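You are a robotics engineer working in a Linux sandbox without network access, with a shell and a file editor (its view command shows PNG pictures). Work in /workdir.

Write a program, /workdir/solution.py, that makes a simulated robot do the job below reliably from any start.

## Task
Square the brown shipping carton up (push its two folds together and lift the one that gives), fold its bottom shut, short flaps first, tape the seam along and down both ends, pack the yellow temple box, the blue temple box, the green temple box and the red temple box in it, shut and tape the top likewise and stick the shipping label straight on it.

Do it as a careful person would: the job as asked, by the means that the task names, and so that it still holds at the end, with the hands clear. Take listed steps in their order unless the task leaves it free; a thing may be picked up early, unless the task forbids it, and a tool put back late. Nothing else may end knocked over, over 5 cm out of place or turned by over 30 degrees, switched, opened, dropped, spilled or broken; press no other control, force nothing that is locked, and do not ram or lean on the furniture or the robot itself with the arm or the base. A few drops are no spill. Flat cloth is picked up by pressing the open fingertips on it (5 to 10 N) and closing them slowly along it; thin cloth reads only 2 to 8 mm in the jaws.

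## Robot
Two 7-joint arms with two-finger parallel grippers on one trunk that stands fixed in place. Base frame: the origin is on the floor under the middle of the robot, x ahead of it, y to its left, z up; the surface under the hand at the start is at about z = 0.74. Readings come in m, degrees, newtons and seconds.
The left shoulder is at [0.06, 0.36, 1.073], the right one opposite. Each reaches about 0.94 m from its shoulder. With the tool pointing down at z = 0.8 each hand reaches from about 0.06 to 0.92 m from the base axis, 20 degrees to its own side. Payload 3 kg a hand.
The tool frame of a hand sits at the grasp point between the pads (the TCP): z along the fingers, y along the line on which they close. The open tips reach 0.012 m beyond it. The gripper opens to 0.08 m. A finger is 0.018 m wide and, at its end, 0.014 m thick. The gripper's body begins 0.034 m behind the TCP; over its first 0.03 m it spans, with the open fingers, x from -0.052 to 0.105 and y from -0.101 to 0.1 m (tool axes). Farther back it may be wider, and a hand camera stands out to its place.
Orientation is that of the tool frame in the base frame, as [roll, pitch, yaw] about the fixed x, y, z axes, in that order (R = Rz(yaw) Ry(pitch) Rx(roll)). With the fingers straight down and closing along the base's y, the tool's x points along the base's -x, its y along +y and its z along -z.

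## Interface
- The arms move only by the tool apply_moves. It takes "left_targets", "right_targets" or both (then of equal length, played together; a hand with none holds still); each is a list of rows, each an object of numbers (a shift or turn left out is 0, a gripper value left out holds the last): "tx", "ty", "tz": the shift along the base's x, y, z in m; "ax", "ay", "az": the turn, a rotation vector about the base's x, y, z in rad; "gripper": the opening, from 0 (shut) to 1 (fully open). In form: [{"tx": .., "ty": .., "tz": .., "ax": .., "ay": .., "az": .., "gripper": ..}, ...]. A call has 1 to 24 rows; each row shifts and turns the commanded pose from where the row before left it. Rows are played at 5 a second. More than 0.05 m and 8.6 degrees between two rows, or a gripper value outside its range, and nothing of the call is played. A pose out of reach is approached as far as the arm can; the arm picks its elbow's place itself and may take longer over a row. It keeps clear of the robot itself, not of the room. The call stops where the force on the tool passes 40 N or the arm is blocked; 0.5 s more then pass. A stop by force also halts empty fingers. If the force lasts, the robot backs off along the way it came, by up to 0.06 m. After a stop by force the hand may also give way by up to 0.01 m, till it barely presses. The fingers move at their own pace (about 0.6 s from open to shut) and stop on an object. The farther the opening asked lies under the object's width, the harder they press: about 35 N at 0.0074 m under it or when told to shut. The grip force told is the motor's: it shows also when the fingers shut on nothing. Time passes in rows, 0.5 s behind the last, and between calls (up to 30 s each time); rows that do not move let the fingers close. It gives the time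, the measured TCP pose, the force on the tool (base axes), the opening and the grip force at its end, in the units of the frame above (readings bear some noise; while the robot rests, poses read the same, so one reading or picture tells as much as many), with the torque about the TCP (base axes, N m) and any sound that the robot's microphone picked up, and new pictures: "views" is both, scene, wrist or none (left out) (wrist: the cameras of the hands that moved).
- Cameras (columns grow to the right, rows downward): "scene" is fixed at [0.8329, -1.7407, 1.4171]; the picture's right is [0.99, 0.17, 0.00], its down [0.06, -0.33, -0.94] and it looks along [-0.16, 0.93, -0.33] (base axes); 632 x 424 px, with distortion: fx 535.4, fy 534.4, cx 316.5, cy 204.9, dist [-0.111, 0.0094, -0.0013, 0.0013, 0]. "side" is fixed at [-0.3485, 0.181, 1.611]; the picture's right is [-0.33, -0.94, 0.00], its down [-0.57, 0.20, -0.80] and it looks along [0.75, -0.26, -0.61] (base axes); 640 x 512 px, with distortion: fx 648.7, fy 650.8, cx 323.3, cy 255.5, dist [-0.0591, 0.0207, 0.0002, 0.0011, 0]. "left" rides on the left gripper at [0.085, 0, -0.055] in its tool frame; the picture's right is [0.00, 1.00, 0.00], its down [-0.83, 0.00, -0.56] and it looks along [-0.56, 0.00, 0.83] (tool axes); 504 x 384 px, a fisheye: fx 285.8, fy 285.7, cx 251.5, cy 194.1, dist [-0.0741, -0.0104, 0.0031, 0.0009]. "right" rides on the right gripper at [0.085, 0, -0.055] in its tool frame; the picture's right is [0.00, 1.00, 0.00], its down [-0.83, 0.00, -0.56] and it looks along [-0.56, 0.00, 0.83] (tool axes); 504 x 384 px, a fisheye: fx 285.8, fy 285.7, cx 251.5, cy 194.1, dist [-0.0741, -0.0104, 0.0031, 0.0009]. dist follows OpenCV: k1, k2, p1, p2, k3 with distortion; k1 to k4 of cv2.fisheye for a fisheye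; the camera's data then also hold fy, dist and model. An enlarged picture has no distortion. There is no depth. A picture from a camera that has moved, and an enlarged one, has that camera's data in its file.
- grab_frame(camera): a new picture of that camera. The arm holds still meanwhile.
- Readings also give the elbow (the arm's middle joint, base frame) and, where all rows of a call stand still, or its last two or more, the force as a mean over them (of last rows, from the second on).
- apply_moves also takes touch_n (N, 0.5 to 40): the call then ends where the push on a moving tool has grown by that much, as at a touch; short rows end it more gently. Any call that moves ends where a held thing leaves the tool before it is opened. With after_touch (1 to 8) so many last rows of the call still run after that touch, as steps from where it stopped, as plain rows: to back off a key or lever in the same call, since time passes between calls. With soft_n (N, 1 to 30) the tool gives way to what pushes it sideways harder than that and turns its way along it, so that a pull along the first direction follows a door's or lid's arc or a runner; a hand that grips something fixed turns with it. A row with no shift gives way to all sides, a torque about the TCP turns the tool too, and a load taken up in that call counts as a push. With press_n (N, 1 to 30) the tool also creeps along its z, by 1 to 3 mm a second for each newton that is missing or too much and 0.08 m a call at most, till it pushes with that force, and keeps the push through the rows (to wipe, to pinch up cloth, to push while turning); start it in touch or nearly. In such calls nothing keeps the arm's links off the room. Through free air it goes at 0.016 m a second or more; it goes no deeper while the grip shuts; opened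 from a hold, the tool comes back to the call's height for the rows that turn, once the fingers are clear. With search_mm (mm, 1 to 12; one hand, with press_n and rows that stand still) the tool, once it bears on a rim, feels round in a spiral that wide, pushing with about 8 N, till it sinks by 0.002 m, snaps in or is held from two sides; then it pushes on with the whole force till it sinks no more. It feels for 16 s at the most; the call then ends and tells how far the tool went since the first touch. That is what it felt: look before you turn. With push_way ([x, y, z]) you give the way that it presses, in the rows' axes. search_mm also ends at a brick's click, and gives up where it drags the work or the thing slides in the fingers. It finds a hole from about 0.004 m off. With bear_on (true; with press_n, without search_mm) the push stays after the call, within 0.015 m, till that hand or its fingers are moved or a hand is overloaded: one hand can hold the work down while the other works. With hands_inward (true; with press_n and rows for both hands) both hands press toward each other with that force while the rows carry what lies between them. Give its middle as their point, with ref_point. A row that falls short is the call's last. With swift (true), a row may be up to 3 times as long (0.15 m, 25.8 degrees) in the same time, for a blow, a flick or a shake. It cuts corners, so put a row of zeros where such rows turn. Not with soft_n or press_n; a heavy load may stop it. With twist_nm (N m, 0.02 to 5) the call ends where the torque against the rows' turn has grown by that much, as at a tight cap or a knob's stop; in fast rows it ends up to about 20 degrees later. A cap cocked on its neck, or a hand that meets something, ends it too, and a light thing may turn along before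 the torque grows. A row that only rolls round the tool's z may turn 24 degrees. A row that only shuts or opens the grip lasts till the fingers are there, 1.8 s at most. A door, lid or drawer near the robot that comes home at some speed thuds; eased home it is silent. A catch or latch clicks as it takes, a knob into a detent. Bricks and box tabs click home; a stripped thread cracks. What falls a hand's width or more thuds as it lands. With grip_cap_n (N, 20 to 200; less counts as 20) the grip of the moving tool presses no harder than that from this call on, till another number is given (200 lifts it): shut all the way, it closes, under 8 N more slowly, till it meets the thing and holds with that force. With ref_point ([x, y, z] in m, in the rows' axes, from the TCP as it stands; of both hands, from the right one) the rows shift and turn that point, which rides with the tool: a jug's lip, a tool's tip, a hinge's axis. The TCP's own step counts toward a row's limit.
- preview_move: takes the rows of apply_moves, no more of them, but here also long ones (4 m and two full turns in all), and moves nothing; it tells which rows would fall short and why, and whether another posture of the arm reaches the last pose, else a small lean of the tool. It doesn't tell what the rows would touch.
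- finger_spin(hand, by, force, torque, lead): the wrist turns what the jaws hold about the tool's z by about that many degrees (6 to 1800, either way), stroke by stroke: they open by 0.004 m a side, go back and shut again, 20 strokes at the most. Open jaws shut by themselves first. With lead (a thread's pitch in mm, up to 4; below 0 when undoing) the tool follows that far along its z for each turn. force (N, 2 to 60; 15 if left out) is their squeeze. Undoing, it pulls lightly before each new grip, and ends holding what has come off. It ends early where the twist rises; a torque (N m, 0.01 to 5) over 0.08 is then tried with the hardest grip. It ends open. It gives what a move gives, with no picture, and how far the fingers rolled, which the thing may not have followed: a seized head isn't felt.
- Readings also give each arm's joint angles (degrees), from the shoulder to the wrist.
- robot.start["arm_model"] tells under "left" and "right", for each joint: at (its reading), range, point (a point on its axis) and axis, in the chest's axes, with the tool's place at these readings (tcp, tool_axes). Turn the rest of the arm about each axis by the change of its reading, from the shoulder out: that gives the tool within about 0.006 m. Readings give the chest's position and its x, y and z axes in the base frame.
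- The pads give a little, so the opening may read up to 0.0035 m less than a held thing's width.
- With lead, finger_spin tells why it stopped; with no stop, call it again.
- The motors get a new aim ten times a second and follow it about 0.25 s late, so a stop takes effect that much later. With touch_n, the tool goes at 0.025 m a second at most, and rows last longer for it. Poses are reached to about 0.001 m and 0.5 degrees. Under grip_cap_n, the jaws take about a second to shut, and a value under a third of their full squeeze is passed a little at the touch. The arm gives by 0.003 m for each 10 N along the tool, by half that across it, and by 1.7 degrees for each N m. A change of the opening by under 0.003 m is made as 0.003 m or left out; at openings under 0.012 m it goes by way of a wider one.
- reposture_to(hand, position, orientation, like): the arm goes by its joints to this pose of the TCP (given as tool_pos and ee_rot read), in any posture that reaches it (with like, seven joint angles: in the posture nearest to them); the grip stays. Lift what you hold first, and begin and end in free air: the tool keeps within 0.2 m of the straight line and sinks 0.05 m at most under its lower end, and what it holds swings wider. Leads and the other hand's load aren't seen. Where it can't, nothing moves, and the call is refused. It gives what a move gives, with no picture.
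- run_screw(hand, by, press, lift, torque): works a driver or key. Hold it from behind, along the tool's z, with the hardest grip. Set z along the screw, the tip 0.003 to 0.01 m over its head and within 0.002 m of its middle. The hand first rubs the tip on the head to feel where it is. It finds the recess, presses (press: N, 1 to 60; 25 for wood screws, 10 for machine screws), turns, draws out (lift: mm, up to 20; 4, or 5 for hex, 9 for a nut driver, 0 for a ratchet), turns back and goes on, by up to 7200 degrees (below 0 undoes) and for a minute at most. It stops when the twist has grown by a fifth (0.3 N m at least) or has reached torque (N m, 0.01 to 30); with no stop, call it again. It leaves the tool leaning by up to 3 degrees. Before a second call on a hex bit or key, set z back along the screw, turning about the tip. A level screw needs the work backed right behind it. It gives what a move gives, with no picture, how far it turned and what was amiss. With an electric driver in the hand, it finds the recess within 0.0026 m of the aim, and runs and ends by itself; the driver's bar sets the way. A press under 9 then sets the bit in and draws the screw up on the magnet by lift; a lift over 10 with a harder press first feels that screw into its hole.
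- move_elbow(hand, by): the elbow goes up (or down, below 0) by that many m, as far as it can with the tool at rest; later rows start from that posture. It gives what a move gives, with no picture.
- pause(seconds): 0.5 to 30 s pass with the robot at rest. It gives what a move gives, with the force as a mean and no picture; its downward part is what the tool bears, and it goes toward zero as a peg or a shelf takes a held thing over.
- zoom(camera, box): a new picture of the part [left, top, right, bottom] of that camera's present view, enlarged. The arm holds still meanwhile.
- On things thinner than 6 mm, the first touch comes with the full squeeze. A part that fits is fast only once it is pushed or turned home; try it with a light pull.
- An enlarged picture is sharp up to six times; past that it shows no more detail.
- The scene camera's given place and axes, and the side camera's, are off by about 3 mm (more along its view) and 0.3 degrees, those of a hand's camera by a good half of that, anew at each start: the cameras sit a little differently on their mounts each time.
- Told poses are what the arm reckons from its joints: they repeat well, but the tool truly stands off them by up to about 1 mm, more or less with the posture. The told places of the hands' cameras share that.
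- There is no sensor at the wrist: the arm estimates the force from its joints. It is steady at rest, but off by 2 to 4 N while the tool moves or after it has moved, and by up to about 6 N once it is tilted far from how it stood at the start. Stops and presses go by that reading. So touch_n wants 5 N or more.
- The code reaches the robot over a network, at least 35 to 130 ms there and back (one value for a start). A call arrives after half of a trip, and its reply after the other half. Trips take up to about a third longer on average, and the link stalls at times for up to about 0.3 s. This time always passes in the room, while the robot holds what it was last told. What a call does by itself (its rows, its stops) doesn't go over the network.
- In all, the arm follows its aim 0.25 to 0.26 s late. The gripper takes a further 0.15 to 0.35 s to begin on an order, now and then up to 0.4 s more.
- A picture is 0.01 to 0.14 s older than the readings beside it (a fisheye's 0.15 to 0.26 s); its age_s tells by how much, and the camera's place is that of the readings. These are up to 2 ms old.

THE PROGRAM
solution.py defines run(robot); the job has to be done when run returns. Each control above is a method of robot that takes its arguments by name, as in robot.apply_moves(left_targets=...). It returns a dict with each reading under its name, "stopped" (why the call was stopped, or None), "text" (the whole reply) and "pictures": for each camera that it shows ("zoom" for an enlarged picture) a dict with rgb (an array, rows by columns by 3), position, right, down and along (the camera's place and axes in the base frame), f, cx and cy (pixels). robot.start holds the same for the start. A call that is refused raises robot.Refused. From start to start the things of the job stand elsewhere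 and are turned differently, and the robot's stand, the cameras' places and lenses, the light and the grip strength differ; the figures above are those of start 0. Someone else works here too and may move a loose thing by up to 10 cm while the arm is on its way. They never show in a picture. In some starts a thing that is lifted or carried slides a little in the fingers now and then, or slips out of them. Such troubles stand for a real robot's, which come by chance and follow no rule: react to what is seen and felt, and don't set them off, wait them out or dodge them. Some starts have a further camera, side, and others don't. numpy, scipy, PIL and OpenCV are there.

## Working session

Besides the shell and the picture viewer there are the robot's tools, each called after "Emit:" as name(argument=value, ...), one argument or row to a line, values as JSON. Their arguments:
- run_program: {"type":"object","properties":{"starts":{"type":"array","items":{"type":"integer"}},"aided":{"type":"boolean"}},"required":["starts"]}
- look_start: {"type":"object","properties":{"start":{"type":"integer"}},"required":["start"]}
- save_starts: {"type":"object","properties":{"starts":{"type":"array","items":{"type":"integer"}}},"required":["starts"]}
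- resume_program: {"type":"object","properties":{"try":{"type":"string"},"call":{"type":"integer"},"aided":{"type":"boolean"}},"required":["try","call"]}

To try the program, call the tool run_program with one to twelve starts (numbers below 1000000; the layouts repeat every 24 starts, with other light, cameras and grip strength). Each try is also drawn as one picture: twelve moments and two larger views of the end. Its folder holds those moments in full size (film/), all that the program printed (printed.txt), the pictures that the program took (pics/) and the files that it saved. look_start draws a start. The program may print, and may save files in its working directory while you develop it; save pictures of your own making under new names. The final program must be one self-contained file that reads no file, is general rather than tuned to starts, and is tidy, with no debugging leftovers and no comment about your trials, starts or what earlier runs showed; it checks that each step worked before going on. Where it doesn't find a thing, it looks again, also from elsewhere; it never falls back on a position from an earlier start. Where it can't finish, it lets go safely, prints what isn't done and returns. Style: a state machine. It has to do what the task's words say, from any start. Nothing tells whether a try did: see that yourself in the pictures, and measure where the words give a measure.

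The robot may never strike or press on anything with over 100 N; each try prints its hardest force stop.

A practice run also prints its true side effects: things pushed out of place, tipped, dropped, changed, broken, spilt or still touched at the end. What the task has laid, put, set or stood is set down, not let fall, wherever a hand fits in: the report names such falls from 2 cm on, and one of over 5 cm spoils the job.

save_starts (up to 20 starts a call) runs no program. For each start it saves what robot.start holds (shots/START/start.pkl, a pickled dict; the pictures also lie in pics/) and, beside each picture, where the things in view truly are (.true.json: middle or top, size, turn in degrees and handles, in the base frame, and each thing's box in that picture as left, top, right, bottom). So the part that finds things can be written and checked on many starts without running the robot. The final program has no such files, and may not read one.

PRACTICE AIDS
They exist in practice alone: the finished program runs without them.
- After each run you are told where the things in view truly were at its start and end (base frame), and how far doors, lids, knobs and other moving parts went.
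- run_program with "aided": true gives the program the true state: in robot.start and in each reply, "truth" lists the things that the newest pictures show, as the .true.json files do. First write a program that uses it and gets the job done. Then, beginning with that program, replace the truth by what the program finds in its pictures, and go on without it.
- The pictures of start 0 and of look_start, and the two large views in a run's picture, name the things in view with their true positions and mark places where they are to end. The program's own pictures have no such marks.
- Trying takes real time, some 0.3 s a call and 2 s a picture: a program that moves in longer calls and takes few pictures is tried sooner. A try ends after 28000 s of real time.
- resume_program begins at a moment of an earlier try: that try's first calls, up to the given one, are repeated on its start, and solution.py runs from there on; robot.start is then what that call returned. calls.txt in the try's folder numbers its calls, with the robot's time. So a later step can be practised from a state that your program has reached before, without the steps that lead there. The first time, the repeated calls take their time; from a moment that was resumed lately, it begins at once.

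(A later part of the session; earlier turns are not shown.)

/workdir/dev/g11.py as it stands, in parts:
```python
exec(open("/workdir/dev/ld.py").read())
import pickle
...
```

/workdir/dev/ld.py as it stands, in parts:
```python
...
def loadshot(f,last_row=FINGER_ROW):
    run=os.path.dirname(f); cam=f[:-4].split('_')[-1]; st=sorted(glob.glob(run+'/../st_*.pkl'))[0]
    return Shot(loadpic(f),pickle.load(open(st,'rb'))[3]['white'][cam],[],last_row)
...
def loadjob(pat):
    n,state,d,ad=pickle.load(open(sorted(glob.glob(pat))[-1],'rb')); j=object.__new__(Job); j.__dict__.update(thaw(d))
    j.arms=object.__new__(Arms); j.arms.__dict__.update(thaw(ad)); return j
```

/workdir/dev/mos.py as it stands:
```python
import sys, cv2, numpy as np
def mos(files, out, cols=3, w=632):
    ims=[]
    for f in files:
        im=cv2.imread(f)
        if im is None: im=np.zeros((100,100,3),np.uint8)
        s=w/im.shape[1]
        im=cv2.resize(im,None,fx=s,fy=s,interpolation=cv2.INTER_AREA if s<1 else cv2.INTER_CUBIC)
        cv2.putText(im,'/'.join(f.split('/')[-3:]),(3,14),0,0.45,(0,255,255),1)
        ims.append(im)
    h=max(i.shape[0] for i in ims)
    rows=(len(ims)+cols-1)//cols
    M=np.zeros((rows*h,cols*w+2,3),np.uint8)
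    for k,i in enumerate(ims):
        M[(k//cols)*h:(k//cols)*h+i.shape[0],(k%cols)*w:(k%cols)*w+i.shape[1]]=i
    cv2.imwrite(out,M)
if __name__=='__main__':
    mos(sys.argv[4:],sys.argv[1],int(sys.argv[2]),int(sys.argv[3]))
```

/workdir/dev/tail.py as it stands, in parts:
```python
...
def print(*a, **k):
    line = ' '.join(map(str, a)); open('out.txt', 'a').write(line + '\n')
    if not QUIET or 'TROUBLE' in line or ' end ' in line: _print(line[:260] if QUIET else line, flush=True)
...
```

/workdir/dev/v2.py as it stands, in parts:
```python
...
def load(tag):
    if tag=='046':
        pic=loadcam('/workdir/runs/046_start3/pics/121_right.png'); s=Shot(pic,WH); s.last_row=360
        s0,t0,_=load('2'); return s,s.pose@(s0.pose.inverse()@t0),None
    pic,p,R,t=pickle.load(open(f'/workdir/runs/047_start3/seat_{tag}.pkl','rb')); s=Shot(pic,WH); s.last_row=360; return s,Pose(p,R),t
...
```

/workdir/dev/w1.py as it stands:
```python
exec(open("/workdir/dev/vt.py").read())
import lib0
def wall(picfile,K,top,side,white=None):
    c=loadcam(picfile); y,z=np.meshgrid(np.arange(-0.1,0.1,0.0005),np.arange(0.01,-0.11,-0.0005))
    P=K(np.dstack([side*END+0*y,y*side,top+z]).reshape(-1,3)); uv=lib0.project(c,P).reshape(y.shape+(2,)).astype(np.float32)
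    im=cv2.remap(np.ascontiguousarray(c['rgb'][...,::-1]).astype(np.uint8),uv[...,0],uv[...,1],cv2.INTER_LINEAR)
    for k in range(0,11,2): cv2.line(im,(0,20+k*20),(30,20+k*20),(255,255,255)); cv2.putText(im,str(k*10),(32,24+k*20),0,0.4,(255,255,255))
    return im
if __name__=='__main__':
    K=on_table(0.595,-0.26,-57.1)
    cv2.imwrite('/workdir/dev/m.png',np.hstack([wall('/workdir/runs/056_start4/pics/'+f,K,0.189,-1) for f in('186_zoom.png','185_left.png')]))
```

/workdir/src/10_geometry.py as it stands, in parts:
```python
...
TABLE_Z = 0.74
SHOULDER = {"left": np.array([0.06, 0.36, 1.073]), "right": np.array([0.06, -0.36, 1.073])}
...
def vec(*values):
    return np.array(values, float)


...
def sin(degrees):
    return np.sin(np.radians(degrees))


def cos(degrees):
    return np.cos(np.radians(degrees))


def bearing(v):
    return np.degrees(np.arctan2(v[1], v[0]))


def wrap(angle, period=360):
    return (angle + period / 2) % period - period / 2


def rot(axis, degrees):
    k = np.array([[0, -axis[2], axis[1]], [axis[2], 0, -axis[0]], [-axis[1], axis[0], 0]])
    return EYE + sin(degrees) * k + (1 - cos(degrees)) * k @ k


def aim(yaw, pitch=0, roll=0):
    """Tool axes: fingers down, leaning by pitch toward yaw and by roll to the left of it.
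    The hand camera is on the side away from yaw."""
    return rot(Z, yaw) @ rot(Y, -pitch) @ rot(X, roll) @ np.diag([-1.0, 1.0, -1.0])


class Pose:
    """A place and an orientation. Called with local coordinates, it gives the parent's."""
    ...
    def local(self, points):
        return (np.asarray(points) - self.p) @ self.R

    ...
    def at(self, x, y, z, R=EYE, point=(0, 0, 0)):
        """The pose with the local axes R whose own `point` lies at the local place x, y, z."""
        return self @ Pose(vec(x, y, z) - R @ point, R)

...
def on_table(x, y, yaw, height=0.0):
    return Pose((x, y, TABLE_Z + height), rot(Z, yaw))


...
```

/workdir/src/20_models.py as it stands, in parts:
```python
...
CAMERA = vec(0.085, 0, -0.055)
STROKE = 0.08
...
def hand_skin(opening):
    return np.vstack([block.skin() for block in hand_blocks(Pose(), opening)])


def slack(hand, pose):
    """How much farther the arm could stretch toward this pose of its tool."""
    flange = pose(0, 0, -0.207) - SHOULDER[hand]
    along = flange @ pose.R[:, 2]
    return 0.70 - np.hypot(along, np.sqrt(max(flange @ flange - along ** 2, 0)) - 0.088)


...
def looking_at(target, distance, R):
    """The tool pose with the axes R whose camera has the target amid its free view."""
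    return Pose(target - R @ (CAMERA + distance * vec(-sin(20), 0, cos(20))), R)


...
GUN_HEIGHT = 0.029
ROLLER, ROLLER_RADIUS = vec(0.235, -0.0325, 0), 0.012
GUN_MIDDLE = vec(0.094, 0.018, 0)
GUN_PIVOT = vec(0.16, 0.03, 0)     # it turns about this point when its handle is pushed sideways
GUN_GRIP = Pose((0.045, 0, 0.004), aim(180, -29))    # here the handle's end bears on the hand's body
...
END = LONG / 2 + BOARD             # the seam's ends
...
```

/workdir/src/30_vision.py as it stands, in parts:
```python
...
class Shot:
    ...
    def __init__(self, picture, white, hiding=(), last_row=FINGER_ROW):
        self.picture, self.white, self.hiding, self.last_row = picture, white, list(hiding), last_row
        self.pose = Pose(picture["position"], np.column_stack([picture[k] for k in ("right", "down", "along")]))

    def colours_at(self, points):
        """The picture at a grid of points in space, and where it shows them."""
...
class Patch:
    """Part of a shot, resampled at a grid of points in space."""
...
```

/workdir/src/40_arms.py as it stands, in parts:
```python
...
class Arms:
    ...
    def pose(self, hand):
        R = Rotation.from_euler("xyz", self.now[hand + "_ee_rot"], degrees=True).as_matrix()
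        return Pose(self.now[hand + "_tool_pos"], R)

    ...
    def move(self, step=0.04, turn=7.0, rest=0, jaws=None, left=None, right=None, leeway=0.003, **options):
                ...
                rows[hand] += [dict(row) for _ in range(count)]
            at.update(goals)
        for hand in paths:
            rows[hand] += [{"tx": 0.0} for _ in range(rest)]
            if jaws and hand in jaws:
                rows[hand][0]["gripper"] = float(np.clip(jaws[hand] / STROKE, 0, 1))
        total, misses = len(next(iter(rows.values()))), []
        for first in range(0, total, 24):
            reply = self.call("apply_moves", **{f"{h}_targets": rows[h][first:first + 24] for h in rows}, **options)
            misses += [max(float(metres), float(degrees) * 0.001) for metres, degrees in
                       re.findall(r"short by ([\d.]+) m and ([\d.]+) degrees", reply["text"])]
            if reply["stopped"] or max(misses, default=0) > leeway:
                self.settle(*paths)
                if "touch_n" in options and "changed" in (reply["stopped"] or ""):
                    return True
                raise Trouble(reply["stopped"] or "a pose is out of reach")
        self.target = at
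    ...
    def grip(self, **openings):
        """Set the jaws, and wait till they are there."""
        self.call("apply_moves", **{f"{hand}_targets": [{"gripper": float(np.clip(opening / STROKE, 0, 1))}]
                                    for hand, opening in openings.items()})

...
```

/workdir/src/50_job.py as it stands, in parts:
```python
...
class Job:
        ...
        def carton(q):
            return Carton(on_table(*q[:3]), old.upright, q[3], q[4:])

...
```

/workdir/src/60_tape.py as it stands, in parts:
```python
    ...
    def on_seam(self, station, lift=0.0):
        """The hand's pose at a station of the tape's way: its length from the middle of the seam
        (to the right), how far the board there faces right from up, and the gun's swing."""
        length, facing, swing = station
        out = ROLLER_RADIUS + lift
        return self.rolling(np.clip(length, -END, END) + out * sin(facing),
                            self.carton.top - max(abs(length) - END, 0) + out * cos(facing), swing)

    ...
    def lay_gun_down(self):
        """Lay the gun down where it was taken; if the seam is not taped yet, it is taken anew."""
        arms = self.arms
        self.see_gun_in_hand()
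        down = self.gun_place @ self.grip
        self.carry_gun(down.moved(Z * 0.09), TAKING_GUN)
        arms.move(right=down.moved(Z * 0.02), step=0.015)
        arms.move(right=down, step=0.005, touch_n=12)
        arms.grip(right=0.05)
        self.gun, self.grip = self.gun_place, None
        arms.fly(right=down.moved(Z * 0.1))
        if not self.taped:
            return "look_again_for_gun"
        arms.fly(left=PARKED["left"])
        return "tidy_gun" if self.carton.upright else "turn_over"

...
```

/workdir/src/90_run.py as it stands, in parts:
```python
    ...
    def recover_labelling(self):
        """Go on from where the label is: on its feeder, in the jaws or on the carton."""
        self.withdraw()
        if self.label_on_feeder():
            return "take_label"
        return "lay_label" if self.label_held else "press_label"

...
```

```bash
cd /workdir/runs; c(){ sed -n "$2p" 075_start$1/log.txt | sed -E 's/stopped in row ([0-9]+).*\|/STOP\1 |/; s/right hand out of reach, approached as far as the arm can//; s/apply_moves/am/; s/ t=[0-9.]+//; s/[KFLR][btw]-?[0-9]+ //g; s/ q\[[^]]*\]//g' | cut -c1-${3:-190}; }; echo S1; c 1 419,466; grep inhand 075_start1/out.txt | tail -8; echo S10; c 10 480,508;  grep inhand 075_start10/out.txt | tail -6
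```

```text
S1
419 am r[409 -50 950] F[-1 -3 -6] w22.0    |  cart[-3 2] -0.1
420 am l[582 -216 869] F[-1 -1 2] w0.0    |  cart[-3 2] -0.1
421 am l[582 -216 860] F[-7 3 17] w0.0    |  cart[-2 3] -0.1
422 am r[394 -23 930] F[-2 -3 -6] w22.0    |  cart[-2 3] -0.1
423 am r[395 -24 925] F[-0 -4 -5] w22.0    |  cart[-2 3] -0.1
424 grab_frame t=None     |  cart[-2 3] -0.1
425 am r[399 -29 925] F[0 -4 -5] w22.0    |  cart[-2 3] -0.1
426 am r[399 -30 924] F[-0 -3 -5] w22.0    |  cart[-2 3] -0.1
427 am r[400 -31 925] F[-1 -2 -4] w22.0    |  cart[-2 3] -0.1
428 am r[401 -32 925] F[-0 -1 -6] w22.0    |  cart[-2 3] -0.1
429 am r[400 -32 910] F[-2 -2 -5] w22.0    |  cart[-2 3] -0.1
430 am r[400 -32 894] F[-2 -3 -4] w22.0    |  cart[-2 3] -0.1
431 am r[400 -32 880] F[-1 -2 -6] w22.0    |  cart[-2 3] -0.1
432 am r[396 -23 924] F[-2 -5 -6] w22.0    |  cart[-2 3] -0.1
433 am r[396 -23 924] F[-2 -5 -6] w22.0    |  cart[-2 3] -0.1
434 grab_frame t=None     |  cart[-2 3] -0.1
435 am r[399 -29 925] F[-2 -2 -6] w22.0    |  cart[-2 3] -0.1
436 am r[400 -30 925] F[-1 -3 -6] w22.0    |  cart[-2 3] -0.1
437 am r[399 -31 924] F[-1 -3 -7] w22.0    |  cart[-2 3] -0.1
438 am r[400 -30 909] F[-1 -3 -5] w22.0    |  cart[-2 3] -0.1
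439 am r[400 -31 894] F[-2 -3 -5] w22.0    |  cart[-2 3] -0.1
440 am r[400 -32 895] F[-2 -3 -5] w22.0    |  cart[-2 3] -0.1
441 am r[400 -32 879] F[-2 -4 -5] w22.0    |  cart[-2 3] -0.1
442 am r[396 -22 924] F[-0 -4 -6] w22.0    |  cart[-2 3] -0.1
443 am r[396 -22 924] F[-0 -4 -6] w22.0    |  cart[-2 3] -0.1
444 grab_frame t=None     |  cart[-2 3] -0.1
445 am r[400 -29 924] F[-1 -4 -6] w22.0    |  cart[-2 3] -0.1
446 am r[400 -29 925] F[-2 -3 -6] w22.0    |  cart[-2 3] -0.1
447 am r[400 -30 925] F[-1 -3 -6] w22.0    |  cart[-2 3] -0.1
448 am r[400 -31 909] F[-1 -3 -5] w22.0    |  cart[-2 3] -0.1
449 am r[402 -32 910] F[-1 -1 -6] w22.0    |  cart[-2 3] -0.1
450 am r[401 -32 909] F[-2 0 -6] w22.0    |  cart[-2 3] -0.1
451 am r[401 -32 894] F[-2 -1 -5] w22.0    |  cart[-2 3] -0.1
452 am r[401 -32 879] F[-2 -1 -4] w22.0    |  cart[-2 3] -0.1
453 am r[396 -22 924] F[-1 -4 -7] w22.0    |  cart[-2 3] -0.1
454 am r[396 -22 924] F[-1 -4 -7] w22.0    |  cart[-2 3] -0.1
455 grab_frame t=None     |  cart[-2 3] -0.1
456 am r[399 -28 924] F[-2 -2 -7] w22.0    |  cart[-2 3] -0.1
457 am r[400 -29 925] F[-2 -1 -6] w22.0    |  cart[-2 3] -0.1
458 am r[400 -30 925] F[-2 -1 -5] w22.0    |  cart[-2 3] -0.1
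459 am r[400 -30 910] F[-0 -1 -5] w22.0    |  cart[-2 3] -0.1
460 am r[401 -30 894] F[-3 -2 -5] w22.0    |  cart[-2 3] -0.1
461 am r[400 -31 895] F[-1 -3 -4] w22.0    |  cart[-2 3] -0.1
462 am r[401 -32 894] F[-3 -1 -4] w22.0    |  cart[-2 3] -0.1
463 am r[401 -32 879] F[-3 1 -5] w22.0 rip   |  cart[-2 3] -0.1
464 am r[401 -32 864] F[-2 -1 -6] w22.0 snap, rip   |  cart[-2 3] -0.1
465 am r[389 -11 864] F[-0 -2 -5] w22.0    |  cart[-2 3] -0.1
466 am l[582 -216 897] F[-1 0 0] w0.0    |  cart[-2 3] -0.1
  155 inhand d[1 0 -4] piv1.3 s0.49 w22.0 grip35 err h[-0 -0 -2] c[-1 -1 -6]
  377 inhand d[2 0 -4] piv2.8 s0.50 w22.0 grip36 err h[-1 -1 -1] c[-2 -0 -6]
  384 inhand d[3 0 -2] piv2.7 s0.56 w22.0 grip35 err h[0 -0 1] c[0 -1 -4]
  424 inhand d[2 0 -3] piv2.6 s0.54 w22.0 grip35 err h[-0 0 0] c[-1 -1 -4]
  434 inhand d[1 0 -3] piv2.8 s0.55 w22.0 grip35 err h[-2 0 0] c[-2 -1 -4]
  444 inhand d[2 -0 -3] piv2.3 s0.55 w22.0 grip35 err h[-1 0 -0] c[-2 -1 -4]
  455 inhand d[1 0 -3] piv2.6 s0.56 w22.0 grip35 err h[-1 -0 -0] c[-2 -1 -5]
  475 inhand d[2 0 -4] piv1.8 s0.47 w22.0 grip35 err h[-1 0 -2] c[-2 -1 -5]
S10
480 am r[485 22 952] F[1 -2 -6] w21.9    |  cart[-6 -4] -0.3
481 am l[659 -144 869] F[-1 1 -0] w0.0    |  cart[-6 -4] -0.3
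482 am l[659 -144 860] F[-7 4 14] w0.0    |  cart[-6 -4] -0.3
483 am r[470 49 930] F[2 -2 -5] w21.9    |  cart[-6 -4] -0.3
484 am r[471 48 926] F[2 -0 -5] w21.9    |  cart[-6 -4] -0.3
485 grab_frame t=None     |  cart[-6 -4] -0.3
486 am r[473 44 926] F[-1 4 -6] w21.9 rip   |  cart[-5 -4] -0.3
487 am r[473 44 926] F[1 3 -6] w21.9    |  cart[-5 -4] -0.3
488 am r[473 44 911] F[1 1 -5] w21.9    |  cart[-5 -4] -0.3
489 am r[473 44 896] F[2 3 -7] w21.9    |  cart[-5 -4] -0.3
490 am r[473 44 880] F[1 2 -5] w21.9    |  cart[-5 -4] -0.3
491 am r[473 43 865] F[-0 2 -6] w21.9    |  cart[-5 -4] -0.3
492 am r[471 48 911] F[2 -1 -6] w21.9    |  cart[-5 -4] -0.3
493 am r[471 48 911] F[3 -1 -6] w21.9    |  cart[-5 -4] -0.3
494 grab_frame t=None     |  cart[-5 -4] -0.3
495 am r[473 43 910] F[-1 3 -5] w21.9 rip   |  cart[-5 -4] -0.3
496 am r[473 43 910] F[-0 3 -7] w21.9    |  cart[-5 -4] -0.3
497 am r[473 44 896] F[-1 2 -7] w21.9    |  cart[-5 -4] -0.3
498 am r[473 43 880] F[1 2 -6] w21.9    |  cart[-5 -4] -0.3
499 am r[474 44 865] F[1 2 -6] w21.9 snap, rip   |  cart[-5 -4] -0.3
500 am r[471 47 895] F[1 -1 -6] w21.9    |  cart[-5 -4] -0.3
501 am r[471 48 896] F[2 -1 -6] w21.9    |  cart[-5 -4] -0.3
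502 grab_frame t=None     |  cart[-5 -4] -0.3
503 am r[474 44 896] F[1 3 -5] w21.9 snap, rip   |  cart[-5 -4] -0.3
504 am r[474 44 896] F[1 2 -5] w21.9    |  cart[-5 -4] -0.3
505 am r[473 43 880] F[0 3 -6] w21.9    |  cart[-5 -4] -0.3
506 am r[474 44 865] F[-1 2 -5] w21.9    |  cart[-5 -4] -0.3
507 am r[465 59 865] F[1 1 -7] w21.9    |  cart[-5 -4] -0.3
508 am l[660 -144 896] F[0 -1 -1] w0.0    |  cart[-5 -4] -0.3
  438 inhand d[2 0 -2] piv1.4 s0.52 w22.1 grip26 err h[1 -1 -1] c[0 -2 -3]
  445 inhand d[3 0 -0] piv0.6 s0.58 w21.9 grip26 err h[2 0 1] c[1 0 -1]
  485 inhand d[2 0 -1] piv0.5 s0.51 w21.9 grip26 err h[2 -0 -0] c[2 -1 -3]
  494 inhand d[3 0 -0] piv0.7 s0.54 w21.9 grip26 err h[3 -0 -0] c[2 -1 -2]
  502 inhand d[2 0 -1] piv0.7 s0.54 w21.9 grip26 err h[2 -0 1] c[2 -2 -2]
  517 inhand d[2 0 -1] piv0.1 s0.54 w21.9 grip25 err h[1 0 -0] c[-1 -1 -3]
```

```bash
cd /workdir; cat dev/w2.py; cat dev/ld.py; for s in 0 1 9 10; do ls runs/075_start$s/st_*take_label* ; ls runs/075_start$s/pics/*left.png | tail -8 | xargs -n1 basename | tr '\n' ' '; echo; done
```

```text
exec(open("/workdir/dev/w1.py").read().split("if __name__")[0])
import sys
f,x,y,yaw,top=sys.argv[1],*map(float,sys.argv[2:6])
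im=wall(f,on_table(x,y,yaw),top,-1); o=cv2.imread(f); h=im.shape[0]
cv2.imwrite('/tmp/m.png',np.hstack([cv2.resize(im,None,fx=384/h,fy=384/h),o]))
"load the built sources without the dev tail; helpers to load pictures and states"
import glob,json,pickle,sys,os
sys.path.insert(0,'/workdir/dev')
exec(''.join(open(f).read() for f in sorted(glob.glob('/workdir/src/[1-9]*.py'))))
np.set_printoptions(precision=3,suppress=True,linewidth=200)
def loadpic(f):
    d=json.load(open(f[:-4]+'.json')); d['rgb']=cv2.imread(f)[:,:,::-1].copy(); return d
def loadshot(f,last_row=FINGER_ROW):
    run=os.path.dirname(f); cam=f[:-4].split('_')[-1]; st=sorted(glob.glob(run+'/../st_*.pkl'))[0]
    return Shot(loadpic(f),pickle.load(open(st,'rb'))[3]['white'][cam],[],last_row)
def thaw(x):
    if isinstance(x,tuple) and len(x)==3 and isinstance(x[0],str) and x[0]=='obj':
        o=object.__new__(globals()[x[1]]); o.__dict__.update(thaw(x[2])); return o
    return {k:thaw(v) for k,v in x.items()} if isinstance(x,dict) else [thaw(v) for v in x] if isinstance(x,list) else x
def loadjob(pat):
    n,state,d,ad=pickle.load(open(sorted(glob.glob(pat))[-1],'rb')); j=object.__new__(Job); j.__dict__.update(thaw(d))
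    j.arms=object.__new__(Arms); j.arms.__dict__.update(thaw(ad)); return j
runs/075_start0/st_515_take_label.pkl
374_left.png 384_left.png 573_left.png 592_left.png 605_left.png 615_left.png 624_left.png 633_left.png 
runs/075_start1/st_489_take_label.pkl
216_left.png 227_left.png 370_left.png 385_left.png 394_left.png 404_left.png 547_left.png 566_left.png 
runs/075_start9/st_624_take_label.pkl
205_left.png 224_left.png 373_left.png 389_left.png 399_left.png 408_left.png 684_left.png 703_left.png 
runs/075_start10/st_531_take_label.pkl
208_left.png 227_left.png 364_left.png 381_left.png 391_left.png 400_left.png 588_left.png 607_left.png 
```

```bash
cd /workdir; cat > dev/w3.py <<'E'
"w3.py run... : the carton's left wall and top, rectified from the left camera's picture at take_label and turn_over"
exec(open("/workdir/dev/ld.py").read())
rows=[]
for run in sys.argv[1:]:
    row=[]
    for state,nxt in (('turn_over',None),('take_label','lay_label')):
        st=glob.glob(f'runs/{run}/st_*_{state}.pkl')
        if not st: row.append(np.zeros((300,260,3),np.uint8)); continue
        j=loadjob(sorted(st)[0]); c=j.carton; best=None
        for f in sorted(glob.glob(f'runs/{run}/pics/*_left.json')):
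            d=json.load(open(f)); want=looking_at(c.pose(0,0,c.crease-0.02),0.46,aim(j.table.yaw,25))(CAMERA)
            e=np.linalg.norm(np.array(d['position'])-want)
            if e<0.012: best=f
        if not best: row.append(np.zeros((300,260,3),np.uint8)); continue
        sh=loadshot(best[:-5]+'.png',384)
        y,s=np.meshgrid(np.linspace(0.1,-0.1,260),np.linspace(-0.12,0.11,300))
        P=np.dstack([-END-np.minimum(s,0),y,c.top-np.maximum(s,0)])
        im=sh.colours_at(c.pose(P))[0][:,:,::-1].astype(np.uint8).copy(); im=cv2.convertScaleAbs(im,alpha=1.5)
        for k in range(0,101,20): r=int((k/1000+0.12)/0.23*300); cv2.line(im,(0,r),(15,r),(0,255,255))
        cv2.putText(im,run[4:]+' '+state[:4],(5,15),0,0.5,(0,255,255)); row.append(im)
    rows.append(np.vstack(row))
cv2.imwrite('/tmp/m.png',np.hstack(rows))
E
python3 dev/w3.py 075_start0 075_start1 075_start9 075_start10
```

```text
(no output)
```

View /tmp/m.png

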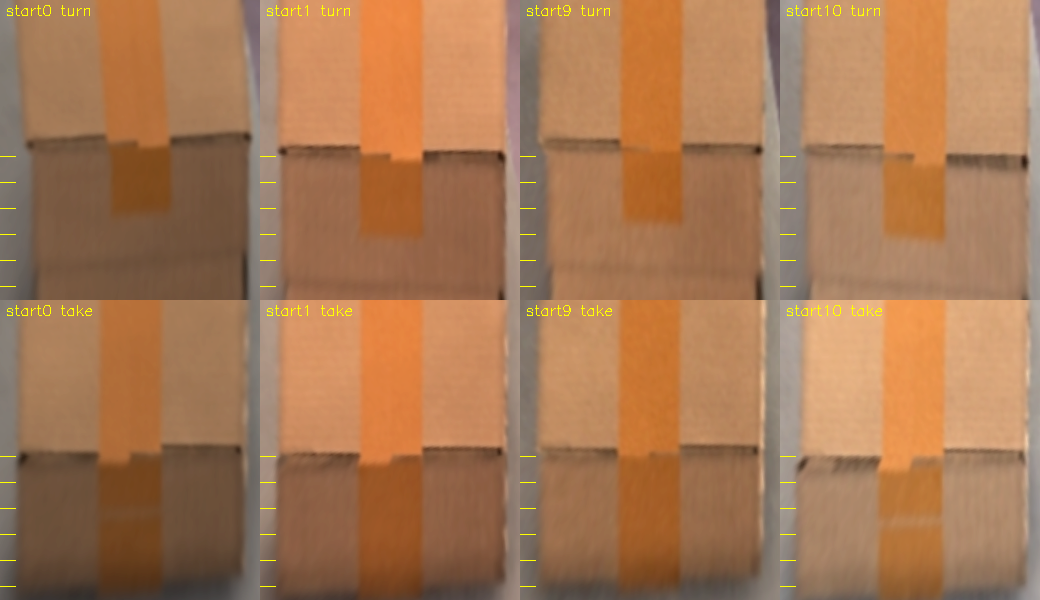

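```bash
cd /workdir; python3 - <<'E'
exec(open("/workdir/dev/ld.py").read())
j=loadjob('runs/075_start1/st_*_tape_left_end.pkl'); j.grip=GUN_GRIP
for st in ((END+.05,90,-55),(END+.03,90,-64),(END-.004,0,-52),(.1,0,-38),(.06,0,-20),(.03,0,-5),(-.01,0,0),(-.11,0,12),(-END-.02,-90,82),(-END-.02,-90,74)):
    H=j.on_seam(st); n=j.carton.pose.R@vec(sin(st[1]),0,cos(st[1])); r=H(j.grip.local(ROLLER))-H.p; com=H(j.grip.local(vec(.125,.02,0)))-H.p; W=-3.7*Z; z=H.R[:,2]
    C=0.00015*EYE+0.00015*np.outer(z,z); k=np.radians(1.7)
    c=n@C@n+k*np.linalg.norm(np.cross(r,n))**2; sag=n@C@W+k*np.cross(com,W)@np.cross(r,n)
    print(np.round(st,3),f'c={c*1000:.2f}mm/N sag={sag*1000:.2f} F={(0.0033-sag)/c:.1f} ({(0.0024-sag)/c:.1f}..{(0.0042-sag)/c:.1f}) lever={np.linalg.norm(np.cross(r,n)):.3f}')
E
grep -n "inhand" runs/075_start0/out.txt | cut -c1-100 | head -4; sed -n 128,147p runs/075_start0/log.txt | sed -E 's/apply_moves/am/; s/ t=[0-9.]+//; s/[KFLR][btw]-?[0-9]+ //g; s/ q\[[^]]*\]//g'
```

```text
[  0.174  90.    -55.   ] c=0.38mm/N sag=0.43 F=7.7 (5.3..10.0) lever=0.082
[  0.154  90.    -64.   ] c=0.27mm/N sag=0.32 F=11.2 (7.8..14.6) lever=0.054
[  0.12   0.   -52.  ] c=1.02mm/N sag=-1.55 F=4.8 (3.9..5.6) lever=0.170
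[  0.1   0.  -38. ] c=0.78mm/N sag=-1.16 F=5.8 (4.6..6.9) lever=0.143
[  0.06   0.   -20.  ] c=0.45mm/N sag=-0.76 F=9.0 (7.0..11.0) lever=0.096
[ 0.03  0.   -5.  ] c=0.26mm/N sag=-0.62 F=15.3 (11.8..18.8) lever=0.049
[-0.01  0.    0.  ] c=0.22mm/N sag=-0.62 F=18.0 (13.9..22.2) lever=0.033
[-0.11  0.   12.  ] c=0.19mm/N sag=-0.71 F=21.6 (16.7..26.4) lever=0.009
[ -0.144 -90.     82.   ] c=0.29mm/N sag=0.51 F=9.7 (6.6..12.9) lever=0.059
[ -0.144 -90.     74.   ] c=0.39mm/N sag=0.72 F=6.6 (4.3..8.9) lever=0.084
18:  87 inhand d[3 -0 -1] piv1.2 s0.48 w21.8 grip35 err h[-0 -1 -1] c[-0 -2 -3]
21:  94 inhand d[3 0 1] piv1.6 s0.61 w21.8 grip35 err h[1 0 2] c[1 0 -1]
31:  133 inhand d[2 0 -0] piv1.4 s0.52 w21.8 grip35 err h[2 -0 1] c[0 -1 -2]
35:  156 inhand d[3 0 0] piv1.2 s0.52 w21.8 grip35 err h[0 -0 0] c[-0 -1 -2]
128 am r[412 -15 1008] F[3 3 -4] w21.8    |  cart[-4 -3] -0.6
129 am l[604 -170 951] F[0 -1 3] w0.0    |  cart[-4 -3] -0.6
130 am l[605 -168 943] F[-2 1 19] w0.0    |  cart[-4 -1] -0.6
131 am r[395 10 987] F[2 3 -5] w21.8    |  cart[-4 -1] -0.6
132 am r[395 9 982] F[1 4 -4] w21.8    |  cart[-4 -1] -0.6
133 grab_frame t=None     |  cart[-4 -1] -0.6
134 am r[397 6 983] F[-2 8 -4] w21.8 rip   |  cart[-3 -1] -0.6
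135 am r[399 4 982] F[-3 9 -4] w21.8    |  cart[-1 -0] -0.6
136 am r[399 3 983] F[-3 10 -5] w21.8    |  cart[0 -0] 0.4
137 am r[400 3 982] F[-3 10 -4] w21.8    |  cart[2 0] 0.4
138 am r[400 2 968] F[-1 8 -4] w21.8 rip   |  cart[3 0] 1.4
139 am r[401 1 967] F[-2 8 -6] w21.8    |  cart[6 2] 2.4
140 am r[402 -1 968] F[-3 8 -7] w21.8    |  cart[10 3] 3.4
141 am r[402 -1 967] F[-3 10 -6] w21.8    |  cart[10 4] 3.4
142 am r[402 -2 952] F[-1 9 -5] w21.8    |  cart[11 3] 3.4
143 am r[403 -2 937] F[-2 8 -4] w21.8 rip   |  cart[12 4] 4.4
144 am r[402 -2 936] F[-3 10 -4] w21.8    |  cart[12 4] 4.4
145 am r[403 -2 922] F[-2 8 -4] w21.8    |  cart[13 4] 4.4
146 am r[387 21 921] F[3 3 -5] w21.8    |  cart[12 5] 4.4
147 am l[604 -169 979] F[-1 0 1] w0.0    |  cart[10 4] 4.4
```

```bash
cd /workdir/runs; sed -n '/412 TROUBLE/,+16p' 075_start10/out.txt | cut -c1-150; ls 075_start10/fit_42[5-9]* 075_start10/fit_43[0-1]*; sed -n 423,431p 075_start10/log.txt | cut -c1-120; sed -n 284,289p 075_start10/log.txt | sed -E 's/stopped in row ([0-9]+).*\|/STOP\1 |/' | cut -c1-170; grep -B3 "288 TROUBLE" 075_start10/out.txt | cut -c1-150;  grep -h " lay 15" 075_start*/out.txt | cut -d' ' -f3,4,5,6,7,15-; python3 ../dev/mos.py /tmp/m.png 3 400 075_start10/fit_426* 075_start10/fit_43[0-1]*
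```

```text
412 TROUBLE tape_seam a pose is out of reach ['tape_seam:1175', 'lt:1903']
  412  Kb90 Kt90 Ft90 Lb90 Lt90 Lw88 Rt90  l[-177 67 397] F[-1 -1 -1] w0 e0 r[-25 -7 308] F[1 1 2] w22 e0
412 recover_taping t=849 real=1146
413 return_gun t=851 real=1149
417 lay_gun_down t=862 real=1165
  418 inhand d[1 0 -0] piv-0.3 s0.54 w21.9 grip26 err h[0 0 0] c[-0 -0 -3]
423 look_again_for_gun t=870 real=1179
  426 see d[0 0] y-61.2 sh92 fl[90 90 90 90] s-1.00 err[-1 -3] 0.2 Ft90 Lt90 Rb90 Rt90 
426 TROUBLE look_again_for_gun the standing carton is not where it was ['look_again_for_gun:1263', 'see_shut_carton:991']
  426  Ft90 Lt90 Rb90 Rt90  l[-177 67 397] F[1 -1 -1] w0 e0 r[310 96 146] F[-0 1 -0] w50 e0
426 recover_taping t=872 real=1185
428 look_again_for_gun t=881 real=1191
  430 see d[2 1] y-60.7 sh92 fl[90 90 90 90] s0.93 err[-3 -4] -0.3 Kb90 Kt90 Ft90 Lb90 Lt90 Lw88 Rb90 Rt90 
  432 gun y26 moved[-22 23 0] slack11 s0.74 err[-3 2 0] 1
432 take_gun t=888 real=1202
  438 inhand d[2 0 -2] piv1.4 s0.52 w22.1 grip26 err h[1 -1 -1] c[0 -2 -3]
438 bring_gun t=899 real=1217
075_start10/fit_426_122.jpg
075_start10/fit_426_123.jpg
075_start10/fit_430_124.jpg
423 apply_moves t=870.3 r[885 -462 872] F[-0 0 -1] w49.9 q[17 67 -46 65 77 52 109]    | Lt90 Rb90 Rt90  cart[-4 -3] 0.2
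424 apply_moves t=871.6 r[860 -450 887] F[1 1 -0] w49.9 q[29 68 -60 75 90 58 118]   right hand out of reach, approached 
425 apply_moves t=872.3 r[860 -450 886] F[1 1 -0] w49.9 q[29 68 -60 75 90 58 118]   right hand out of reach, approached 
426 grab_frame t=None     | Ft90 Lt90 Rb90 Rt90  cart[-4 -3] 0.2
427 apply_moves t=876.5 r[860 -450 894] F[-1 -0 -1] w49.9 q[30 69 -62 76 91 59 119]   right hand out of reach, approache
428 reposture_to t=880.9 r[500 -500 1120] F[1 0 -2] w49.9 q[-17 -17 -1 130 -0 67 -37]    | Kt90 Ft90 Lb90 Lt90 Lw88 Rb90
429 apply_moves t=882.9 r[563 -305 1052] F[-1 -1 -1] w49.9 q[-3 -13 8 142 18 34 -37]    | Kb90 Kt90 Ft90 Lb90 Lt90 Lw88 
430 grab_frame t=None     | Kb90 Kt90 Ft90 Lb90 Lt90 Lw88 Rb90 Rt90  cart[-4 -3] 0.2
431 apply_moves t=887.7 r[771 -407 1022] F[0 -1 -1] w80.0 q[-5 22 1 102 -2 36 3]    | Kb90 Kt90 Ft90 Lt90 Lw88 Rb90 Rt90
284 apply_moves t=588.3 r[723 -276 1098] F[0 -1 -3] w41.8 q[-1 28 11 75 -5 86 2]    | Kb90 Fb90 Lb90 Lw88 Rb90  cart[-3 -4] -0.5
285 grab_frame t=None     | Kb90 Fb90 Lb90 Lw88 Rb90  cart[-3 -4] -0.5
286 apply_moves t=591.9 r[714 -277 983] F[-0 1 -3] w41.8 q[-3 28 12 91 -6 68 2]    | Kb90 Fb90 Lw88 Rb90  cart[-2 -4] -0.7
287 apply_moves t=597.2 r[723 -276 873] F[-1 0 -4] w41.8 q[-2 38 11 92 -8 57 3]    | Kb90 Fb90 Ft-4 Lw88 Rb90  cart[-2 -4] -0.7
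288 apply_moves t=598.3 r[724 -276 870] F[-4 0 -2] w41.8 q[-2 39 11 92 -8 57 3]  STOP3 | Kb90 Fb90 Ft-4 Lw88  cart[-2 -3] -0.7
289 apply_moves t=600.5 r[719 -276 976] F[-0 0 -5] w41.8 q[-2 30 11 90 -6 68 2]    | Kb90 Fb90 Lw88  cart[-3 1] 0.3
282 place_box t=583 real=770
  285 held c[2 0 8] tilt7 s0.80 w42 true[3 0 11]
  285 see d[0 -1] y-81.3 sh92 fl[0 1 1 1] s0.81 err[0 -3] -0.7 Kb90 Fb90 Lb90 Lw88 Rb90 
288 TROUBLE place_box the hand does not pass between the flaps ['place_box:1513', 'enter:1495']
95-100 lay 154..126 depth1.6 w21.8 cart[-4 1] -0.6 rrr
367-371 lay 154..126 depth0.0 w21.8 cart[-0 -0] -0.7 rr
427-432 lay 154..126 depth2.1 w21.8 cart[-4 -1] 0.1 rrr
97-102 lay 154..126 depth2.6 w22.0 cart[-4 2] -1.0 rrr
385-390 lay 154..126 depth2.1 w22.0 cart[-3 2] -0.1 rrr
107-112 lay 154..126 depth2.8 w22.1 cart[-6 -2] -0.6 rrr
384-389 lay 154..126 depth1.6 w22.1 cart[-4 -3] 0.2 rsrr
446-452 lay 154..126 depth4.1 w22.1 cart[-6 -4] -0.3 rsrsr
98-103 lay 154..126 depth1.0 w22.1 cart[0 3] -0.3 rr
391-395 lay 154..126 depth0.0 w22.1 cart[3 2] -0.9 rr
530-535 lay 154..126 depth1.1 w22.1 cart[1 1] -0.5 rr
```

View /tmp/m.png

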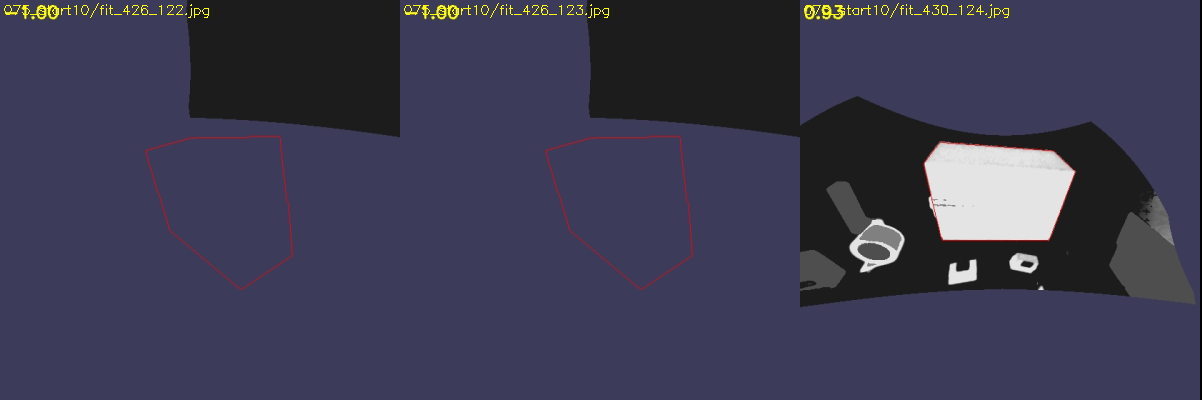

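```bash
cd /workdir; cat > dev/g11.py <<'E'
exec(open("/workdir/dev/ld.py").read())
def can(gun, margin): return slack("right", gun @ GUN_GRIP) > margin and wrap(gun.yaw - bearing(gun.p - SHOULDER["right"])) < 48 - 400 * margin
for u,v in ((1.02,.26),(1.07,.26),(1.12,.21),(1.115,.26),(1.125,.265)):
    g=on_table(*(rot(Z,-45)@vec(u,v,0))[:2],54.5,GUN_HEIGHT); print('gun',u,v,g.p)
    def touching(turn, yaw, gap=0.0, pitch=40, x=-0.046, z=0.004, roll=0):
        place = g.at(*GUN_PIVOT, rot(Z, turn), GUN_PIVOT)(x, -(0.013 + gap), z)
        return Pose(place + rot(Z, yaw) @ Y * STROKE / 2, aim(yaw, pitch,roll))
    for pitch in (40,50,55,60,65):
        print('  pitch',pitch,[int(slack('right',touching(0,g.yaw-d,0.007,pitch))*1000) for d in (20,30,40,50,60)], 'x-.054 z.01', [int(slack('right',touching(0,g.yaw-d,0.005,pitch,-0.054,0.01))*1000) for d in (20,30,40,50,60)], 'low', int(1000*(touching(0,g.yaw-40,0.007,pitch)(hand_skin(STROKE))[:,2].min()-TABLE_Z)))
    for a in (-20,-30,-40,-50,-60):
        s=g.at(*GUN_PIVOT, rot(Z, a), GUN_PIVOT)
        print('  swing',a,'grip',int(slack('right',s@GUN_GRIP)*1000),'rear',[int(slack('right',s.at(-0.045,0,0.004,aim(0,p)))*1000) for p in (20,30,40)],'mid moved',int(np.linalg.norm(s(GUN_MIDDLE)-g(GUN_MIDDLE))*1000))
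print(GUN_GRIP.R)
E
python3 dev/g11.py
```

```text
gun 1.02 0.26 [ 0.905 -0.537  0.769]
  pitch 40 [9, 16, 18, 16, 11] x-.054 z.01 [15, 21, 24, 22, 18] low -2
  pitch 50 [15, 22, 24, 21, 14] x-.054 z.01 [20, 28, 30, 27, 21] low -21
  pitch 55 [16, 24, 26, 21, 13] x-.054 z.01 [22, 30, 32, 28, 20] low -31
  pitch 60 [17, 26, 26, 20, 10] x-.054 z.01 [23, 32, 33, 27, 17] low -39
  pitch 65 [17, 26, 27, 19, 5] x-.054 z.01 [23, 32, 33, 26, 12] low -48
  swing -20 grip -5 rear [40, 53, 62] mid moved 23
  swing -30 grip 19 rear [75, 90, 101] mid moved 34
  swing -40 grip 38 rear [102, 119, 129] mid moved 45
  swing -50 grip 51 rear [120, 138, 147] mid moved 56
  swing -60 grip 58 rear [129, 146, 155] mid moved 67
gun 1.07 0.26 [ 0.94  -0.573  0.769]
  pitch 40 [-34, -27, -24, -25, -29] x-.054 z.01 [-29, -21, -18, -19, -23] low -2
  pitch 50 [-28, -19, -17, -19, -25] x-.054 z.01 [-23, -14, -11, -13, -18] low -21
  pitch 55 [-26, -17, -15, -18, -26] x-.054 z.01 [-21, -12, -9, -12, -19] low -31
  pitch 60 [-26, -16, -14, -19, -28] x-.054 z.01 [-20, -10, -8, -12, -22] low -39
  pitch 65 [-26, -15, -13, -19, -32] x-.054 z.01 [-20, -10, -7, -13, -25] low -48
  swing -20 grip -46 rear [-3, 10, 19] mid moved 23
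  swing -30 grip -21 rear [32, 48, 59] mid moved 34
  swing -40 grip 0 rear [61, 79, 90] mid moved 45
  swing -50 grip 13 rear [81, 99, 110] mid moved 56
  swing -60 grip 21 rear [92, 110, 119] mid moved 67
gun 1.12 0.21 [ 0.94  -0.643  0.769]
  pitch 40 [-61, -51, -46, -46, -49] x-.054 z.01 [-56, -46, -41, -41, -43] low -2
  pitch 50 [-55, -44, -39, -39, -44] x-.054 z.01 [-51, -39, -34, -34, -38] low -21
  pitch 55 [-54, -42, -37, -38, -44] x-.054 z.01 [-50, -37, -32, -32, -38] low -31
  pitch 60 [-54, -41, -36, -38, -45] x-.054 z.01 [-49, -36, -30, -32, -39] low -39
  pitch 65 [-54, -41, -35, -37, -47] x-.054 z.01 [-49, -36, -29, -32, -41] low -48
  swing -20 grip -66 rear [-27, -15, -7] mid moved 23
  swing -30 grip -38 rear [11, 26, 36] mid moved 34
  swing -40 grip -16 rear [43, 60, 71] mid moved 45
  swing -50 grip 0 rear [67, 85, 95] mid moved 56
  swing -60 grip 11 rear [81, 100, 109] mid moved 67
gun 1.115 0.26 [ 0.972 -0.605  0.769]
  pitch 40 [-74, -66, -62, -63, -67] x-.054 z.01 [-69, -61, -57, -57, -61] low -2
  pitch 50 [-68, -59, -55, -57, -62] x-.054 z.01 [-63, -53, -49, -51, -56] low -21
  pitch 55 [-66, -56, -53, -56, -62] x-.054 z.01 [-61, -51, -47, -49, -56] low -31
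  pitch 60 [-66, -55, -52, -55, -64] x-.054 z.01 [-61, -50, -46, -49, -58] low -39
  pitch 65 [-66, -54, -51, -56, -67] x-.054 z.01 [-61, -49, -45, -50, -61] low -48
  swing -20 grip -85 rear [-42, -29, -20] mid moved 23
  swing -30 grip -58 rear [-5, 9, 21] mid moved 34
  swing -40 grip -37 rear [24, 41, 53] mid moved 45
  swing -50 grip -21 rear [45, 64, 74] mid moved 56
  swing -60 grip -12 rear [57, 76, 86] mid moved 67
gun 1.125 0.265 [ 0.983 -0.608  0.769]
  pitch 40 [-85, -77, -73, -74, -77] x-.054 z.01 [-80, -72, -68, -68, -71] low -2
  pitch 50 [-79, -69, -66, -67, -73] x-.054 z.01 [-74, -64, -60, -61, -66] low -21
  pitch 55 [-77, -67, -64, -66, -73] x-.054 z.01 [-72, -62, -58, -60, -67] low -31
  pitch 60 [-76, -66, -62, -66, -75] x-.054 z.01 [-71, -60, -57, -60, -68] low -39
  pitch 65 [-76, -65, -62, -66, -78] x-.054 z.01 [-71, -60, -56, -60, -71] low -48
  swing -20 grip -96 rear [-53, -40, -31] mid moved 23
  swing -30 grip -69 rear [-16, -1, 10] mid moved 34
  swing -40 grip -48 rear [13, 30, 42] mid moved 45
  swing -50 grip -32 rear [34, 53, 64] mid moved 56
  swing -60 grip -23 rear [47, 65, 75] mid moved 67
[[ 0.875 -0.     0.485]
 [-0.    -1.    -0.   ]
 [ 0.485  0.    -0.875]]
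```

```bash
cd /workdir; cat > dev/w4.py <<'E'
exec(open("/workdir/dev/ld.py").read())
for run in sys.argv[1:]:
    for state in ('turn_over','take_label'):
        st=glob.glob(f'runs/{run}/st_*_{state}.pkl')
        if not st: continue
        j=loadjob(sorted(st)[0]); c=j.carton; best=None
        for f in sorted(glob.glob(f'runs/{run}/pics/*_left.json')):
            d=json.load(open(f)); want=looking_at(c.pose(0,0,c.crease-0.02),0.46,aim(j.table.yaw,25))(CAMERA)
            if np.linalg.norm(np.array(d['position'])-want)<0.012: best=f
        if not best: continue
        sh=loadshot(best[:-5]+'.png')
        y,s=np.meshgrid(np.arange(-0.06,0.061,0.002),np.arange(-END-0.07,END,0.01))
        p=Patch(sh,c.pose(np.dstack([np.clip(s,-END,END),y,c.top-np.maximum(np.abs(s)-END,0)])))
        mid=np.median(p.saturation[:,np.abs(y[0])<0.013],axis=1); side=np.median(p.saturation[:,np.abs(y[0])>0.037],axis=1)
        print(run[4:],state[:4],f'{np.median(side):.2f}',' '.join(f'{v*100:.0f}' for v in mid-side), int(p.shown.all()))
E
python3 dev/w4.py 075_start0 075_start1 075_start9 075_start10 069_start2 069_start5 069_start10 064_start5 064_start7
```

```text
start0 turn 0.41 0 0 5 42 54 53 55 55 30 33 32 33 33 33 34 34 35 35 36 36 35 36 35 35 34 33 34 34 35 34 34 33 1
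start0 take 0.40 43 44 35 28 46 49 49 29 34 34 34 33 34 33 34 34 35 35 35 34 35 35 35 35 35 34 34 34 35 34 35 43 1
start1 turn 0.43 1 29 48 47 52 51 52 36 35 31 33 33 33 33 33 33 34 33 33 34 33 33 33 33 33 31 32 31 31 31 31 42 1
start1 take 0.43 46 43 45 44 46 47 47 24 35 32 33 33 33 34 34 34 34 34 34 34 34 35 33 34 34 32 34 33 32 31 36 41 1
start9 turn 0.38 1 -0 25 57 55 59 60 57 46 50 49 50 49 48 48 49 48 48 50 47 48 49 47 46 44 43 44 43 46 43 44 41 1
start9 take 0.38 43 46 45 46 48 49 51 44 49 48 50 49 49 49 50 47 49 49 47 48 48 48 47 48 46 45 45 45 47 45 45 49 1
start10 turn 0.41 2 34 50 49 53 54 52 29 37 35 38 37 37 37 36 37 36 36 36 36 36 36 35 34 34 34 33 33 33 31 33 29 1
start10 take 0.41 46 44 22 46 49 48 39 35 38 35 36 37 36 36 36 36 36 36 37 37 36 36 35 34 34 35 35 32 34 31 36 32 1
start2 turn 0.38 0 0 5 44 48 50 51 53 34 39 38 39 39 39 39 39 39 39 39 40 39 39 39 39 38 37 37 37 37 37 35 36 1
start5 turn 0.40 1 6 34 47 46 51 50 45 34 37 36 37 39 39 38 39 39 39 40 39 39 38 41 39 38 39 39 38 36 37 38 39 1
start10 turn 0.41 2 29 46 43 46 48 46 27 38 37 37 36 35 36 35 36 36 37 36 35 36 35 34 34 34 33 32 33 32 31 33 34 1
```

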